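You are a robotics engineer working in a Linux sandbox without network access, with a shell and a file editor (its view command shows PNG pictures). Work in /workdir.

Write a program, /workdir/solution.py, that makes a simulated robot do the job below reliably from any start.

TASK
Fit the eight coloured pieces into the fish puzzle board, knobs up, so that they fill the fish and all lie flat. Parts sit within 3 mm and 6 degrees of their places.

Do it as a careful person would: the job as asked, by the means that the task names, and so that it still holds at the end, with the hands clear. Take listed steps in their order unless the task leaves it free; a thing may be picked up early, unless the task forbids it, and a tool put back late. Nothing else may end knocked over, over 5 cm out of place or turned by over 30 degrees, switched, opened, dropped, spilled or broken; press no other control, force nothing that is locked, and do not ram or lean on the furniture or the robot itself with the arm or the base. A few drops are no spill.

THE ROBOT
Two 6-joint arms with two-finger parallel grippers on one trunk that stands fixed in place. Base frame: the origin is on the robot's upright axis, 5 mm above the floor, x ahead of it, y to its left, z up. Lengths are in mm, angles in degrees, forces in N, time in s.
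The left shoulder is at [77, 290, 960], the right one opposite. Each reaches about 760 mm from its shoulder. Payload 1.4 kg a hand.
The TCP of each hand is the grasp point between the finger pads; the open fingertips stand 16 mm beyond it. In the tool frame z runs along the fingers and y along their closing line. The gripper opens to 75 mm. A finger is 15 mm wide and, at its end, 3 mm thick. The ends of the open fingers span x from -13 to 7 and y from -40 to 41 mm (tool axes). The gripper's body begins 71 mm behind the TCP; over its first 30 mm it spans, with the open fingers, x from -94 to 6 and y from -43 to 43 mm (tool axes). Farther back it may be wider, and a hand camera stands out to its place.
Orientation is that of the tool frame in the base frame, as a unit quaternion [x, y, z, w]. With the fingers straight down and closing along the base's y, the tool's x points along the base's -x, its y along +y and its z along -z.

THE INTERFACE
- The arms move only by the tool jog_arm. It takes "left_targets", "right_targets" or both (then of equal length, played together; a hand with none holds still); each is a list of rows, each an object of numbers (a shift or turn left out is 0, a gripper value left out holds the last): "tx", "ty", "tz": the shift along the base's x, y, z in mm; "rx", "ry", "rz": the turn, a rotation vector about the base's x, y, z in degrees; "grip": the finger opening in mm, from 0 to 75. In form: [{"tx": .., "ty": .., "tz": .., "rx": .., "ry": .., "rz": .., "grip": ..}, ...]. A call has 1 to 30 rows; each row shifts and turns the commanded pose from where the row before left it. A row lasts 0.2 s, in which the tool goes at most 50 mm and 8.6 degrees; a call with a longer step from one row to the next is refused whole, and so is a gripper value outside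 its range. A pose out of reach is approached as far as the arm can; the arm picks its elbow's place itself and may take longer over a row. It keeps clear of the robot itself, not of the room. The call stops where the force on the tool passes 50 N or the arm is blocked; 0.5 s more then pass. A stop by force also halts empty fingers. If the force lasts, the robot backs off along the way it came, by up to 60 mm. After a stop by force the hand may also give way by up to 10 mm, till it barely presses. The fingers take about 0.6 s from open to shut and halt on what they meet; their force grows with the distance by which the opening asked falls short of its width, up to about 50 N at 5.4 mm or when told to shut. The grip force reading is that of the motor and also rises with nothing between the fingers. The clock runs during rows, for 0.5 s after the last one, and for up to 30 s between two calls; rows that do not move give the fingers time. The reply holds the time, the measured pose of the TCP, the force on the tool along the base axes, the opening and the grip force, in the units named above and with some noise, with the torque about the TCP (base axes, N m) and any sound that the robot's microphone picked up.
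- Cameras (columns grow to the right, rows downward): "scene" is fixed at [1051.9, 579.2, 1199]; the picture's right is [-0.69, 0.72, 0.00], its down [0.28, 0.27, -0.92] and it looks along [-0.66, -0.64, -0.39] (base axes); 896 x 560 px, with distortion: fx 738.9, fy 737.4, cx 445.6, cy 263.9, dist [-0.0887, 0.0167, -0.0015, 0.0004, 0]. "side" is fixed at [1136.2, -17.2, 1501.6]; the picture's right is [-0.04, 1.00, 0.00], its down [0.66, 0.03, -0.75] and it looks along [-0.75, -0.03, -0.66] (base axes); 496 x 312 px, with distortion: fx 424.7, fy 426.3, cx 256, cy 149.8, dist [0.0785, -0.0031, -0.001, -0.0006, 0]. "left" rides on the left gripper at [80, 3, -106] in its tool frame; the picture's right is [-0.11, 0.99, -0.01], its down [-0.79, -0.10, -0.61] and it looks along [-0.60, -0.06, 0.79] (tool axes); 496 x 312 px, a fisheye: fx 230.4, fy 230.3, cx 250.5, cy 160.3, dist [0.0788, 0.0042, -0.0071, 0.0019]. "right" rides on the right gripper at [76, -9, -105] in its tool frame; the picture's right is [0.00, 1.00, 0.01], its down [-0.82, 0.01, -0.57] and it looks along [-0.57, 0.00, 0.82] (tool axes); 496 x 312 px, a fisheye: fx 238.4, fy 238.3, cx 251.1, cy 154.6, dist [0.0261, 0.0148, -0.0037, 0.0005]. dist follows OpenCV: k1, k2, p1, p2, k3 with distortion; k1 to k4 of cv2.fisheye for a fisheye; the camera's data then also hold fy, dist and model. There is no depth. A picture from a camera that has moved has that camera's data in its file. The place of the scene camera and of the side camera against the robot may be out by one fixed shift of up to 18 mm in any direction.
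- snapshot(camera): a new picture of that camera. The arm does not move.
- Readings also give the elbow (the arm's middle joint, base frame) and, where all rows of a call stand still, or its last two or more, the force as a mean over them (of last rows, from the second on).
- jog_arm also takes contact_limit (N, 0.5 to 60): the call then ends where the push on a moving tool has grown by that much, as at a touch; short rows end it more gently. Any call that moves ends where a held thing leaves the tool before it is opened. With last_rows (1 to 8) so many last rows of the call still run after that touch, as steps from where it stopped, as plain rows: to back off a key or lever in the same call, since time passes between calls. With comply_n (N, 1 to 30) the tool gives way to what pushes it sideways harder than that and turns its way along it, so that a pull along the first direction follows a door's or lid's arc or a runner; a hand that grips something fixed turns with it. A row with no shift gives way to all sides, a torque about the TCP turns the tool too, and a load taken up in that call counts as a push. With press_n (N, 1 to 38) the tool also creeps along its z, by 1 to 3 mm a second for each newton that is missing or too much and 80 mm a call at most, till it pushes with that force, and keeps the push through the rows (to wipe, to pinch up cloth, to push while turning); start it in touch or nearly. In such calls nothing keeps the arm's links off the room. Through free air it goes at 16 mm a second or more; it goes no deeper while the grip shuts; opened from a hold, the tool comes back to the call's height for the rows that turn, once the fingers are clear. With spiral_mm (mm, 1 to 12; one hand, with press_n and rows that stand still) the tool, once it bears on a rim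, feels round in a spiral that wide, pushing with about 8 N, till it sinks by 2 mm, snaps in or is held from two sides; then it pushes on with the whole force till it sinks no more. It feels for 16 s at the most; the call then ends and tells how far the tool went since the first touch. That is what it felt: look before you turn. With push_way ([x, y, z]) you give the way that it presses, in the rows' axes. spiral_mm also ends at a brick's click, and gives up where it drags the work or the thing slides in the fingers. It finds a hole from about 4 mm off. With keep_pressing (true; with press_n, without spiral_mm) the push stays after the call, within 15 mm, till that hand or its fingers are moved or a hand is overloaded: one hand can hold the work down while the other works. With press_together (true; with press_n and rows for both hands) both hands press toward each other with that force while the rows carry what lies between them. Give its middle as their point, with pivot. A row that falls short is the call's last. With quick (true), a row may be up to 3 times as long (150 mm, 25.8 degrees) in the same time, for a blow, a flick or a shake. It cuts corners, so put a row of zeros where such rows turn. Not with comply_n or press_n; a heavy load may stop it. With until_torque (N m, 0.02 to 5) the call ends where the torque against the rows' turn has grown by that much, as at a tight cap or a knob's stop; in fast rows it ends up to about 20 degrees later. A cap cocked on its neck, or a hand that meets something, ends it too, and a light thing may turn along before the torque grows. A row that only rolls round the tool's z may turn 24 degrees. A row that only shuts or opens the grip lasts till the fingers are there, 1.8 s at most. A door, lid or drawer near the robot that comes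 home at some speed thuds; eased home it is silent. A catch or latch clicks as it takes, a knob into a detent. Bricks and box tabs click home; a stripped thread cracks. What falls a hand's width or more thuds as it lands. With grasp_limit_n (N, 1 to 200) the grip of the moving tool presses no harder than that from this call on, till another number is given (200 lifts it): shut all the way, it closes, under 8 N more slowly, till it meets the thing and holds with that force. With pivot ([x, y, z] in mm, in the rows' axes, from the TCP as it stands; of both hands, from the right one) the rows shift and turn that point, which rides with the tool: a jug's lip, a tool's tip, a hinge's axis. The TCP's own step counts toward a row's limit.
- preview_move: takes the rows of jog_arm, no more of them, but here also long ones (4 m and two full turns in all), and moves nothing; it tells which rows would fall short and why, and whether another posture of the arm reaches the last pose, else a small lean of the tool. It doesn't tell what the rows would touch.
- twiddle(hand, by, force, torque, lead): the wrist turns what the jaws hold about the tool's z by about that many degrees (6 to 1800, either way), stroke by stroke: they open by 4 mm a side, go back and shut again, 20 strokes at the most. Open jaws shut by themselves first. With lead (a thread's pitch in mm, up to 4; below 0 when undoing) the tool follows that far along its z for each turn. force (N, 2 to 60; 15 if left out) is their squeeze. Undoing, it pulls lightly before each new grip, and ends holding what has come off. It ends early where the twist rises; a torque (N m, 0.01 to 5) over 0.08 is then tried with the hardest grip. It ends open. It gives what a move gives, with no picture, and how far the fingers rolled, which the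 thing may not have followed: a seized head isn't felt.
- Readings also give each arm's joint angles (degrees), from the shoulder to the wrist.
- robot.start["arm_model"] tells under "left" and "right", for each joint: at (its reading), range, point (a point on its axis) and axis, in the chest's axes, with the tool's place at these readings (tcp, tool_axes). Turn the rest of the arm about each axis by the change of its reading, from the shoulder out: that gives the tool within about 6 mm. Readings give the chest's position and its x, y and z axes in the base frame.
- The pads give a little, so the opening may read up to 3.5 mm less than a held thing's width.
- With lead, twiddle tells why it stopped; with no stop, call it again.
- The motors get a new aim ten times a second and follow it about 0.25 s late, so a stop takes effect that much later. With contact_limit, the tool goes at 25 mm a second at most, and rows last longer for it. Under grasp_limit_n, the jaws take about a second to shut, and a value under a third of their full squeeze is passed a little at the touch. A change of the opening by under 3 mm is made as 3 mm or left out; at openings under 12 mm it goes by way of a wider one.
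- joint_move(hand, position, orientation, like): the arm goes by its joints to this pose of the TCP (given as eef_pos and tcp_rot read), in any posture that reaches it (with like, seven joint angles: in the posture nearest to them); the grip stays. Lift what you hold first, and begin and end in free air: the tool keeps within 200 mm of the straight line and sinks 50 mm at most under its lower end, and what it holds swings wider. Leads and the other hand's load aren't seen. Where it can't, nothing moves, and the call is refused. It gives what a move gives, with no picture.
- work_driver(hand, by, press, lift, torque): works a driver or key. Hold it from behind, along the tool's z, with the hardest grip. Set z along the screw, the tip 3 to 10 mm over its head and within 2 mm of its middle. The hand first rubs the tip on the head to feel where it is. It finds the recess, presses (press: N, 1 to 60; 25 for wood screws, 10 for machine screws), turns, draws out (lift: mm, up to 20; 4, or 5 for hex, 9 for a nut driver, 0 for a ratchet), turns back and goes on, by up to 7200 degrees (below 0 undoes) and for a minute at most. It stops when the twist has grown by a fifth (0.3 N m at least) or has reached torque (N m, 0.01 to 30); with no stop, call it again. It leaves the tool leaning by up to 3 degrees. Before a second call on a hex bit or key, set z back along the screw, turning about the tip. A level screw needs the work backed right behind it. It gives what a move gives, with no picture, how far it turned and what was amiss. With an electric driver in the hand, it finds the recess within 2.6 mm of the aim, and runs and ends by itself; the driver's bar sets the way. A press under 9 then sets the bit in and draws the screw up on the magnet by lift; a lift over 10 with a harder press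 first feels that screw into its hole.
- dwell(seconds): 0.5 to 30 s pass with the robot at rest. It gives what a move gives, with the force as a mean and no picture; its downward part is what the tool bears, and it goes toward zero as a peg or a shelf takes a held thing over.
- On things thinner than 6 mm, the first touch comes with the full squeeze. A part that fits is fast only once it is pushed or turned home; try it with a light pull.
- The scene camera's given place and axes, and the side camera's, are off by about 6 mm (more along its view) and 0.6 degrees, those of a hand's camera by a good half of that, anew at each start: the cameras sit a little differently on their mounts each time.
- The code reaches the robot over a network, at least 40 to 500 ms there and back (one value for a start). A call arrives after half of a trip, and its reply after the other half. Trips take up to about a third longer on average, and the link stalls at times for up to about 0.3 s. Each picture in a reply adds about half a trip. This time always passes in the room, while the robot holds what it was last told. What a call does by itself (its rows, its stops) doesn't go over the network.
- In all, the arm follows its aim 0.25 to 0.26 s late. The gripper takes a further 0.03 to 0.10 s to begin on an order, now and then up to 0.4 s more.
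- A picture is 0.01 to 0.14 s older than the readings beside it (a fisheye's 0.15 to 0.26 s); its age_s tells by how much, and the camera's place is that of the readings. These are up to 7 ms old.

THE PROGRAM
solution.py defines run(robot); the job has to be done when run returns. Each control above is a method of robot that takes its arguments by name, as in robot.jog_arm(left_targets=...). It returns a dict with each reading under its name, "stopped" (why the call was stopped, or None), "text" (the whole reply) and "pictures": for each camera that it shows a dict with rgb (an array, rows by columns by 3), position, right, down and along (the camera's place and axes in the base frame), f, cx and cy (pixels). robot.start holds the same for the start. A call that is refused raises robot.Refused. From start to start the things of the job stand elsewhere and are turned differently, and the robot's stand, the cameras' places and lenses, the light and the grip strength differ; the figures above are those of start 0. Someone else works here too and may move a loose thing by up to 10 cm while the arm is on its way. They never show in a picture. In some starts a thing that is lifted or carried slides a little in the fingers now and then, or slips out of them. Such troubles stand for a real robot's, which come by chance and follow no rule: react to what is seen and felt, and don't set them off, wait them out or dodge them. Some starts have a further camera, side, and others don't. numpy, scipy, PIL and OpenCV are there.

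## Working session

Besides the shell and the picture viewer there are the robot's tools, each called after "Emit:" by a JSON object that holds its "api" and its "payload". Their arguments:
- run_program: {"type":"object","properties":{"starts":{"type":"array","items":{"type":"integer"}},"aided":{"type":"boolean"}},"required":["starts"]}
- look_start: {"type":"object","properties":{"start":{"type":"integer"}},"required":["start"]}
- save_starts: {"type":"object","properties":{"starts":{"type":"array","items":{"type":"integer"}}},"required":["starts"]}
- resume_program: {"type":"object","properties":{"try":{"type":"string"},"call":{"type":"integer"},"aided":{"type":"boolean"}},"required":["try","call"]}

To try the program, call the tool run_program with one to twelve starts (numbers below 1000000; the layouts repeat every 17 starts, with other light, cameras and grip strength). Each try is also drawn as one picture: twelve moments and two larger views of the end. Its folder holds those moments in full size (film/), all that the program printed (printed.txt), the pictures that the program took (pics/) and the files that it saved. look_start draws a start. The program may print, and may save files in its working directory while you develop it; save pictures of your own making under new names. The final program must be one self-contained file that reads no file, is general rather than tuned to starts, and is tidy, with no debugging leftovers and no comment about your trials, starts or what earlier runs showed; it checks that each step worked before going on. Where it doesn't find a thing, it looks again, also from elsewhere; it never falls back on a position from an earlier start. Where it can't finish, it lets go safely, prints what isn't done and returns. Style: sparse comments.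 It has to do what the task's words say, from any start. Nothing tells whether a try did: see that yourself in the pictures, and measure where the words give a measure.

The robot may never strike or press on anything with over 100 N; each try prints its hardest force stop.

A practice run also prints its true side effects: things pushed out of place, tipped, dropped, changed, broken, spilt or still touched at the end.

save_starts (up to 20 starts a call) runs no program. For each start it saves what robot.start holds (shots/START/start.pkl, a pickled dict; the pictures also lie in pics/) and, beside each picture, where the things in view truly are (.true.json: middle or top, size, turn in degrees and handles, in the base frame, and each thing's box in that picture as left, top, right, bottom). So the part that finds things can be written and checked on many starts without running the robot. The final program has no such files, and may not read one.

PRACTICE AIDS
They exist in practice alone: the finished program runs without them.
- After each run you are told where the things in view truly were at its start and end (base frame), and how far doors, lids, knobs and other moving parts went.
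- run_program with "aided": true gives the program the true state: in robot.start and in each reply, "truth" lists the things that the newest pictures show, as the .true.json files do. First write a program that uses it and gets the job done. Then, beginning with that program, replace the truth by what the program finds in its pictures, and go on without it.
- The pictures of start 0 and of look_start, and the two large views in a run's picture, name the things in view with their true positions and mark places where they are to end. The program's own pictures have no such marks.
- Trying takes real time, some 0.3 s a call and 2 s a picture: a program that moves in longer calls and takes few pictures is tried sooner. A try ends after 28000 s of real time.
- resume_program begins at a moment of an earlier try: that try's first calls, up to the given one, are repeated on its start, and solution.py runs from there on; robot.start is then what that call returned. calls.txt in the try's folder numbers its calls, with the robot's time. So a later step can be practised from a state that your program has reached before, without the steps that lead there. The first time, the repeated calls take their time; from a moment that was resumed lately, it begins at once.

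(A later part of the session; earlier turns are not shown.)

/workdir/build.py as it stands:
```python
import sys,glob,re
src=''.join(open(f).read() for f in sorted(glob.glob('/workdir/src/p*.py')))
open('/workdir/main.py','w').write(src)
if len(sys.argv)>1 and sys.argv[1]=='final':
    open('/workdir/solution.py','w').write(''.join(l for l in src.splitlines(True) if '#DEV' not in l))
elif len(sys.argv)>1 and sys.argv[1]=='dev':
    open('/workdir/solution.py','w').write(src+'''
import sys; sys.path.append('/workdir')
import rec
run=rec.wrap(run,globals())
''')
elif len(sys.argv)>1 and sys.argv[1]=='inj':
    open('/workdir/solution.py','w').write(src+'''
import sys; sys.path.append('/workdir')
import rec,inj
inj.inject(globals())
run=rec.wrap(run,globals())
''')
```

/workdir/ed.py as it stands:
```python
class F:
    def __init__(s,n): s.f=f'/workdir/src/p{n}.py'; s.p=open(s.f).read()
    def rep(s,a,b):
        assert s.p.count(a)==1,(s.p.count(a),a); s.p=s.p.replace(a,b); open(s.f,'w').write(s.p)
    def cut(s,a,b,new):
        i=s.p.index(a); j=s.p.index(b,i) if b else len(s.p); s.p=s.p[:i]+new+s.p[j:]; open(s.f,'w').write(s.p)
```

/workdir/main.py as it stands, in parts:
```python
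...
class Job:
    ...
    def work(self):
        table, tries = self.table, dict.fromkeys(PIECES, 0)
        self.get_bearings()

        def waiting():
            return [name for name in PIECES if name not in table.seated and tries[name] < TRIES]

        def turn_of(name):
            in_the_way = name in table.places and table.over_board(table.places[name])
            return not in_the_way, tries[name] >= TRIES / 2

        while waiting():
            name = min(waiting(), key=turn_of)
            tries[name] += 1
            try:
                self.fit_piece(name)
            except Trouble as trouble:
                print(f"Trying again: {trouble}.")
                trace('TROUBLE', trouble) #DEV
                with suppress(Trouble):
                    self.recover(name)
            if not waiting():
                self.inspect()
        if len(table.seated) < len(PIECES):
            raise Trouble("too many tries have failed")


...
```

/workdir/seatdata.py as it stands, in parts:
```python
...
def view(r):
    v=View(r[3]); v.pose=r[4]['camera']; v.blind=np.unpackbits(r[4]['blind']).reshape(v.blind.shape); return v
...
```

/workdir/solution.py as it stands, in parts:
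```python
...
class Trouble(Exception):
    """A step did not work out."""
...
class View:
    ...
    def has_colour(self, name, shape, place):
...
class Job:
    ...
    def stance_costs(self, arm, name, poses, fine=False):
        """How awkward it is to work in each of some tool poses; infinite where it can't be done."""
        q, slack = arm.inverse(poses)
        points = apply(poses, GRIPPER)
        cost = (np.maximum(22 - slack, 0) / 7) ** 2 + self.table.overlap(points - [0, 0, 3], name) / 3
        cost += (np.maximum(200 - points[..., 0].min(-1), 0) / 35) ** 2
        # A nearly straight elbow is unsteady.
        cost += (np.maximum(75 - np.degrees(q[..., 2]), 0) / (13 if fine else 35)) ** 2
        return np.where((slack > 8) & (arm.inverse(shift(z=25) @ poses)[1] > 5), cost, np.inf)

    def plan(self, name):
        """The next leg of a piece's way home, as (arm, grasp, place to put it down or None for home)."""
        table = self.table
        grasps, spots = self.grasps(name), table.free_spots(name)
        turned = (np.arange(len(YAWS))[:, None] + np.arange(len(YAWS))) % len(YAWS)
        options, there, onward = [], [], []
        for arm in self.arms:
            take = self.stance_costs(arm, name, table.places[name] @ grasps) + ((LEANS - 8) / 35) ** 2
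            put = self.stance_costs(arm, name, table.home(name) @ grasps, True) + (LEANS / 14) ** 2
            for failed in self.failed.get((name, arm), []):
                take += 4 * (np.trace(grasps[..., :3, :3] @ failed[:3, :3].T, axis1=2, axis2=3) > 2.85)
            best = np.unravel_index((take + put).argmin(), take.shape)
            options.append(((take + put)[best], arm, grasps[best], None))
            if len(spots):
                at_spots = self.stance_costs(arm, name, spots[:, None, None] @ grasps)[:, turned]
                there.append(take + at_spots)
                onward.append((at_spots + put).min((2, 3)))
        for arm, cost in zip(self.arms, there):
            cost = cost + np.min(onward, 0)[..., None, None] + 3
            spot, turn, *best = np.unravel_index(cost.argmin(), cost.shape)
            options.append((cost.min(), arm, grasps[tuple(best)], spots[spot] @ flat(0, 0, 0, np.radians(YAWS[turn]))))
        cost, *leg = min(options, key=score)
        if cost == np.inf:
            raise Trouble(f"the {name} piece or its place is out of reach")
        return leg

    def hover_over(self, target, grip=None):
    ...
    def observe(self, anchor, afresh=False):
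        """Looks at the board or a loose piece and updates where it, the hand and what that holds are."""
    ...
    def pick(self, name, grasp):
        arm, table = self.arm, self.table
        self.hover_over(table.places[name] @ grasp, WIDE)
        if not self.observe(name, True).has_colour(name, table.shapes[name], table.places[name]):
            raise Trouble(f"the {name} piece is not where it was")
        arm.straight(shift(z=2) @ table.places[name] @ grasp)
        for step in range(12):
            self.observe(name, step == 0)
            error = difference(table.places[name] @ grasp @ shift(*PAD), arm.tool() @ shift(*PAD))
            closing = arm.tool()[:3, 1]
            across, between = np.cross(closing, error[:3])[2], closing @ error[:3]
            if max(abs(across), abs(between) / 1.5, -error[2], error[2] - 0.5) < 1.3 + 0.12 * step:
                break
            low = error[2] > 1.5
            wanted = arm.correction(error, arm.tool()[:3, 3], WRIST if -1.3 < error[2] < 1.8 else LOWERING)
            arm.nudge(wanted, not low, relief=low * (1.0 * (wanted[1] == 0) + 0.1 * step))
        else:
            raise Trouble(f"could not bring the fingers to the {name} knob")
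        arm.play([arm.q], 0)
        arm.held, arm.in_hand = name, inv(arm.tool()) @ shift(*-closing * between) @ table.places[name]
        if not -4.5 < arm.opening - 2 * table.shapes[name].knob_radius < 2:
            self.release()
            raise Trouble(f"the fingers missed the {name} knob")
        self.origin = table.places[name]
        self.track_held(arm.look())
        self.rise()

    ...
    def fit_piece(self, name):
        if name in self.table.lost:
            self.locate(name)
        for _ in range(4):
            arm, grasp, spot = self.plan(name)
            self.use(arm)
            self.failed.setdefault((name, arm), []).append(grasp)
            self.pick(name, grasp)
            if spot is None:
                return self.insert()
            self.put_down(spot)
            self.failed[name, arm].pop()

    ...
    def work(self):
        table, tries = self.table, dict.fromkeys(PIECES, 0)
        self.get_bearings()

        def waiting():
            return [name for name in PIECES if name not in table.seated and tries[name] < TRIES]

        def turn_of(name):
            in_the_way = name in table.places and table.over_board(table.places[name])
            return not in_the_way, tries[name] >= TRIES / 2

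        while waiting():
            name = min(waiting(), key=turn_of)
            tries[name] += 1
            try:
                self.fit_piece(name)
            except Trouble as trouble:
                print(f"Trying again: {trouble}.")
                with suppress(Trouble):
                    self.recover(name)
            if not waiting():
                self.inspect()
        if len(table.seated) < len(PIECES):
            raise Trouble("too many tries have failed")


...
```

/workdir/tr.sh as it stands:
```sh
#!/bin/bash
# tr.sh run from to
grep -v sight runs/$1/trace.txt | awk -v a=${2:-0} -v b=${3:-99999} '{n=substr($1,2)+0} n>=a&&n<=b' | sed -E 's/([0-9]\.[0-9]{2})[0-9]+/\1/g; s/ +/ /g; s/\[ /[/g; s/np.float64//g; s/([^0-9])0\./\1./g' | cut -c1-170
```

View /workdir/my/b.png

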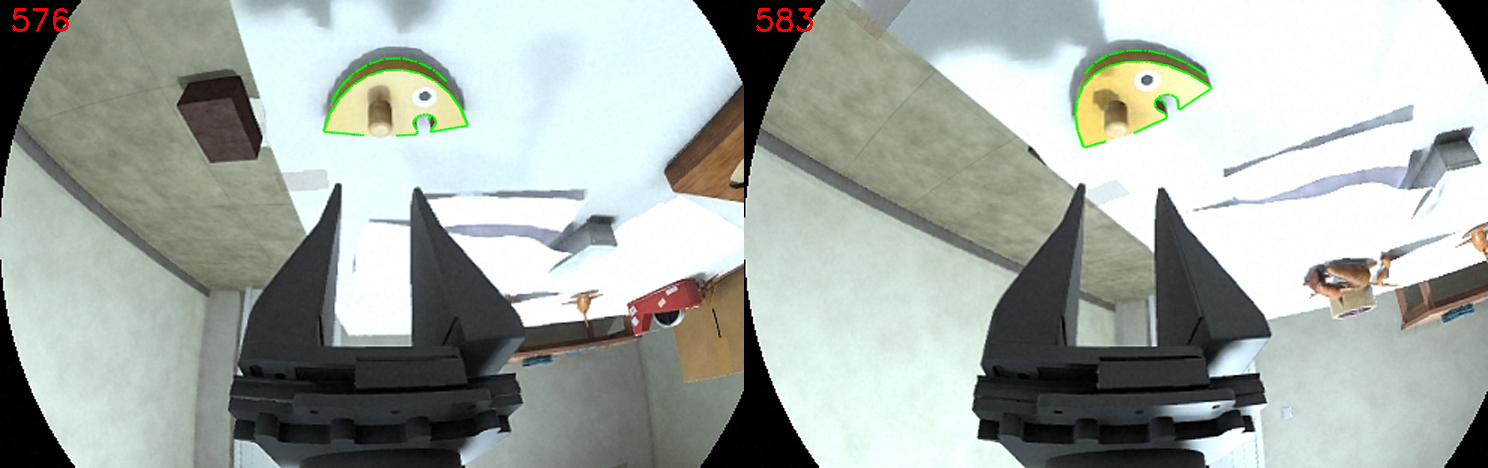

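```bash
cd /workdir && ./tr.sh 031_start106 470 650 | sed 's/ins //; s/clear/c/; s/gap/g/' | head -100
```

```text
[470] held green .91 0 [-.16 -.11 -.06 -.06 .12 .03] 12.5
[473] held green .89 0 [.03 -.13 -.08 -.08 . -.13] 12.5
[473] posture [32.24 34.18 103.37 44.02 109.92 88.01]
[475] held green .89 0 [-.14 .04 -.09 -.26 .19 . ] 12.5
[475] [2. .56 -14.22 .2 -.59 .04] g -1.34 c 2.8 sh .89 .88 0 0
[477] [-.1 -.56 -14.11 .05 -.14 -.08] g .06 c 2.9 sh .91 .91 0 0
[479] [.16 -.39 -14.13 .12 -.23 -.16] g .11 c 2.9 sh .89 .92 0 1
[481] [.35 .47 -14.1 .35 -.21 .03] g .20 c 2.9 sh .89 .89 0 2
[483] [.6 -.31 -14.01 .14 -.36 .08] g -.23 c 2.7 sh .90 .91 0 3
[485] [-1.2 .83 -14.95 .5 .17 .06] g -.84 c 3.6 sh .90 .90 0 0
[487] [1.03 -.16 -11.11 .25 -.57 .05] g -.43 c -.3 sh .91 .94 0 0
[489] [.06 -.1 -11.6 .31 -.4 .14] g .27 c .3 sh .90 .93 0 0
[491] [1.61 1.17 -8.19 .61 -.75 .18] g .30 c 2.0 sh .89 .94 0 0
[493] [1.46 .99 -8.26 .6 -.76 -.04] g .48 c 2.1 sh .88 .94 0 1
[495] [.7 .42 -8.18 .49 -.59 -.08] g .81 c 2.1 sh .91 .93 0 0
[497] [-.81 -.86 -5.92 .3 -.17 . ] g -.31 c .1 sh .85 .86 0 0
[499] [-.76 -.92 -5.92 .33 -.21 .07] g -.28 c .1 sh .87 .86 0 1
[501] [-.93 -.56 -5.9 .42 -.2 .1 ] g -.25 c .0 sh .89 .83 0 2
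[503] [.19 .21 -5.93 .58 -.39 .01] g .78 c -.0 sh .88 .80 0 0
[505] held green .73 1 [-1.08 2.32 2.11 1.04 .53 -.36] 12.5
[505] [1.55 -1.98 -7. -.69 -1.02 .43] g -1.92 c .4 sh .89 .82 1 0
[507] held green .74 0 [-.13 .26 .14 .36 .26 -.23] 12.5
[507] [1.58 -2.25 -7.29 -1.16 -1.42 .54] g -2.26 c .2 sh .88 .76 1 1
[509] held green .64 0 [-.16 .22 .18 .25 .19 -.23] 12.5
[509] [1.65 -2.49 -7.52 -1.45 -1.75 .55] g -2.50 c .1 sh .88 .64 1 2
[511] held green .65 0 [-.09 .13 .18 .14 .11 -.27] 12.5
[511] [1.89 -2.75 -7.79 -1.63 -1.81 .55] g -2.83 c .3 sh .87 .65 1 3
[513] held green .69 0 [-.25 -.01 .14 .09 .17 -.45] 12.5
[513] [2.02 -3.12 -8.34 -1.8 -1.98 .7 ] g -3.35 c .6 sh .87 .70 1 4
[515] held green .58 0 [.09 -.3 -.01 -.09 .14 -.46] 12.5
[515] [1.57 -3.81 -9.51 -1.71 -1.97 .77] g -3.47 c -3.5 sh .89 .59 1 5
[518] held green .79 1 [1.73 -2.42 -2.33 -1.06 -.66 .7 ] 12.5
[518] [1.3 4.74 -13.38 1.1 -.51 .14] g -4.24 c 2.0 sh .93 .89 0 0
[520] [1.7 2. -13.03 .66 -.64 -.43] g -1.93 c 1.5 sh .89 .90 0 0
[522] [1.69 1.84 -12.94 .8 -.52 -.33] g -1.74 c 1.5 sh .90 .90 0 1
[524] [1.67 1.67 -12.88 .89 -.42 -.37] g -1.59 c 1.5 sh .90 .91 0 2
[526] [1.18 .09 -12.93 .54 -.19 -.22] g -.65 c 1.7 sh .91 .93 0 0
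[528] [1.05 .15 -12.89 .66 -.06 -.3 ] g -.48 c 1.6 sh .92 .92 0 1
[530] [.91 .27 -12.86 .7 .04 -.2 ] g -.34 c 1.5 sh .92 .92 0 2
[532] [.37 .51 -13.08 .79 .32 -.17] g -.04 c 1.5 sh .92 .91 0 0
[534] [.37 .46 -13.05 .82 .35 -.19] g -.01 c 1.5 sh .91 .93 0 1
[536] [.32 .09 -13.09 .72 .32 .05] g .08 c 1.6 sh .94 .92 0 0
[538] [.31 .03 -13.06 .73 .34 .06] g .03 c 1.5 sh .94 .92 0 0
[540] [.36 .06 -12.98 .78 .32 .04] g .01 c 1.4 sh .93 .92 0 0
[542] [.39 .11 -12.86 .79 .28 .12] g -.01 c 1.3 sh .92 .93 0 0
[544] [.45 -.06 -12.8 .73 .21 -.05] g -.07 c .0 sh .92 .91 0 0
[546] [.55 -.05 -12.76 .73 .15 -.04] g -.12 c .0 sh .92 .92 1 0
[548] [.57 -.03 -12.6 .77 .07 -.05] g -.12 c .0 sh .92 .92 2 0
[550] [1.28 .41 -12.08 .89 -.27 -.19] g -.61 c .7 sh .91 .92 0 0
[552] [1.22 .39 -12.1 .85 -.27 -.09] g -.59 c .8 sh .92 .92 0 1
[554] [1. .4 -12.17 .84 -.29 -.08] g -.40 c .8 sh .91 .92 0 2
[556] [-1.2 .03 -12.89 .82 .27 -.08] g -.77 c 1.4 sh .94 .93 0 3
[558] [.08 -1.57 -12.78 .35 -.1 -.03] g -.65 c 1.6 sh .94 .93 0 4
[560] [-.92 1.18 -14.1 1.04 .33 .02] g -.59 c 2.5 sh .93 .92 0 5
[563] held green .9 0 [. . -. .02 -.03 -.05] 12.5
[563] [2.33 -1.09 -14.79 .32 -.21 .34] g -2.26 c 3.6 sh .92 .90 0 0
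[565] [2.58 -.15 -11.96 .71 -.42 .11] g -1.99 c .6 sh .89 .92 0 0
[567] [2.19 .02 -11.91 .73 -.39 .11] g -1.67 c .6 sh .90 .92 0 1
[569] [2.06 .03 -11.95 .69 -.4 .17] g -1.57 c .6 sh .87 .92 0 2
[571] [-1.08 -.94 -12.86 .57 .29 -.23] g -.92 c 1.4 sh .93 .90 0 0
[573] [-1.04 -.59 -12.9 .61 .33 .02] g -.70 c 1.4 sh .92 .90 0 0
[575] [-.5 -.17 -12.9 .71 .21 .04] g -.11 c 1.5 sh .93 .91 0 0
[577] [-.39 -.03 -12.86 .7 .18 .09] g -.01 c 1.4 sh .92 .93 0 1
[579] [-.54 -.49 -12.7 .57 .19 .2 ] g -.14 c 1.3 sh .93 .93 0 0
[581] [.03 -.07 -12.66 .68 .02 -.08] g .29 c 1.3 sh .94 .91 0 0
[583] [.19 -.17 -12.22 .74 -.16 -.25] g .20 c .9 sh .91 .91 0 0
[585] [.31 -.15 -11.97 .79 -.28 -.31] g .12 c .7 sh .92 .92 1 0
[587] [.27 -.01 -12.07 .79 -.27 -.09] g .11 c .8 sh .94 .92 1 0
[589] [.29 -.03 -11.93 .8 -.36 -.08] g .09 c .0 sh .92 .90 2 0
[591] [.47 .17 -11.84 .86 -.46 -.13] g .08 c .0 sh .92 .92 3 0
[593] [.42 .27 -11.73 .88 -.55 -.35] g .08 c .0 sh .91 .91 4 0
[596] held green .91 0 [.05 .04 .01 -. .03 -.14] 12.5
[596] [2.32 .13 -15.38 .27 -.36 .31] g -1.82 c 4.1 sh .90 .91 0 0
[598] [1.35 -.01 -11.81 .37 -.4 -.24] g -.79 c .5 sh .93 .92 0 0
[600] [1.4 -.06 -11.83 .3 -.45 -.16] g -.87 c .5 sh .93 .93 0 1
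[602] [1.35 -.03 -11.88 .24 -.44 -.04] g -.85 c .5 sh .91 .91 0 2
[604] [-1.2 -.58 -12.69 .11 .16 -.07] g -.88 c 1.4 sh .92 .94 0 3
[606] [.71 -.83 -13.49 -.08 -.26 .06] g -.78 c 2.2 sh .94 .91 0 4
[608] [-3.11 .11 -16.2 .16 .87 .09] g -2.54 c 4.0 sh .93 .91 0 0
[610] [1.02 .79 -11.57 .37 -.49 .16] g -.53 c .2 sh .91 .93 0 0
[612] [1.01 .65 -11.71 .33 -.55 -.28] g -.35 c .3 sh .92 .93 0 1
[614] [.65 .57 -11.7 .26 -.43 .37] g -.21 c .4 sh .93 .94 0 2
[616] [-.43 -.38 -12.24 .05 -.29 -.36] g -.18 c 1.0 sh .94 .93 0 0
[618] [-.33 -.4 -12.23 -.03 -.22 .09] g -.00 c 1.0 sh .94 .93 0 0
[620] [-.3 -.12 -12.27 .01 -.21 -.02] g .04 c 1.0 sh .93 .93 0 0
[622] [-.33 -.16 -12.22 -.03 -.23 .01] g .03 c 1.0 sh .93 .92 0 0
[624] [-.24 -.21 -12.17 -.06 -.25 -.08] g .09 c .9 sh .93 .92 1 0
[626] [-.11 -.11 -11.84 .08 -.49 .03] g .25 c .0 sh .92 .91 2 0
[628] [.22 -.13 -11.58 .08 -.64 -.2 ] g .18 c .0 sh .92 .92 3 0
[630] [1.14 1.04 -6.34 .34 -1.35 .02] g .74 c -.3 sh .93 .92 0 0
[632] [.66 .39 -6.34 .23 -1.26 .12] g .72 c -.2 sh .92 .92 0 0
[634] [1.76 .9 -2.33 .39 -1.71 .22] g .01 c -4.5 sh .88 .95 0 0
[636] [1.08 .41 -2.2 .3 -1.46 -.04] g .48 c -4.5 sh .88 .95 0 0
[638] [1.47 .69 -1.07 .41 -1.55 .12] g .22 c -5.7 sh .90 .95 0 0
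[638] in [1.47 .69 -1.07 .41 -1.55 .12]
[640] [1.3 .7 -1.03 .43 -1.45 -.11] g .50 c -5.6 sh .86 .95 0 0
[640] in [1.3 .7 -1.03 .43 -1.45 -.11]
[642] [1.36 .63 -1. .4 -1.34 -.14] g .43 c -5.6 sh .86 .95 0 0
[642] in [1.36 .63 -1. .4 -1.34 -.14]
[644] [1.45 .14 -.97 .51 -1.12 .34] g -.19 c -5.4 sh .87 .95 0 0
```

```bash
cd /workdir && python - <<'E'
from ed import F
f=F(4)
f.rep('''        if not self.observe(name, True).has_colour(name, table.shapes[name], table.places[name]):
''','''        view = self.observe(name, True)
        if self.clearest[name] < 0.8 and not view.has_colour(name, table.shapes[name], table.places[name]):
''')
f.rep('(np.maximum(200 - points[..., 0].min(-1), 0) / 35) ** 2','(np.maximum(205 - points[..., 0].min(-1), 0) / 16) ** 2')
f.rep('''        if cost == np.inf:
            raise Trouble(f"the {name} piece or its place is out of reach")
        return leg
''','''        return leg if cost < np.inf else None
''')
f.rep('''"""The next leg of a piece's way home, as (arm, grasp, place to put it down or None for home)."""''','''"""The next leg of a piece's way home, if there is one: (arm, grasp, spot to put it down or None for home)."""''')
f.rep('''            arm, grasp, spot = self.plan(name)
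''','''            leg = self.plan(name)
            if leg is None:
                raise Trouble(f"the {name} piece or its place is out of reach")
            arm, grasp, spot = leg
''')
f.rep('''            name = min(waiting(), key=turn_of)
''','''            queue = sorted(waiting(), key=turn_of)
            name = next((name for name in queue if name in table.lost or self.plan(name)), queue[0])
''')
f.rep('''                trace('TROUBLE', trouble) #DEV
''','''                trace('TROUBLE', trouble, '<'.join(f.name for f in __import__('traceback').extract_tb(trouble.__traceback__)[:1:-1])) #DEV
''')
E
python build.py final; awk 'length>120' solution.py; python build.py dev
```

```text
(no output)
```

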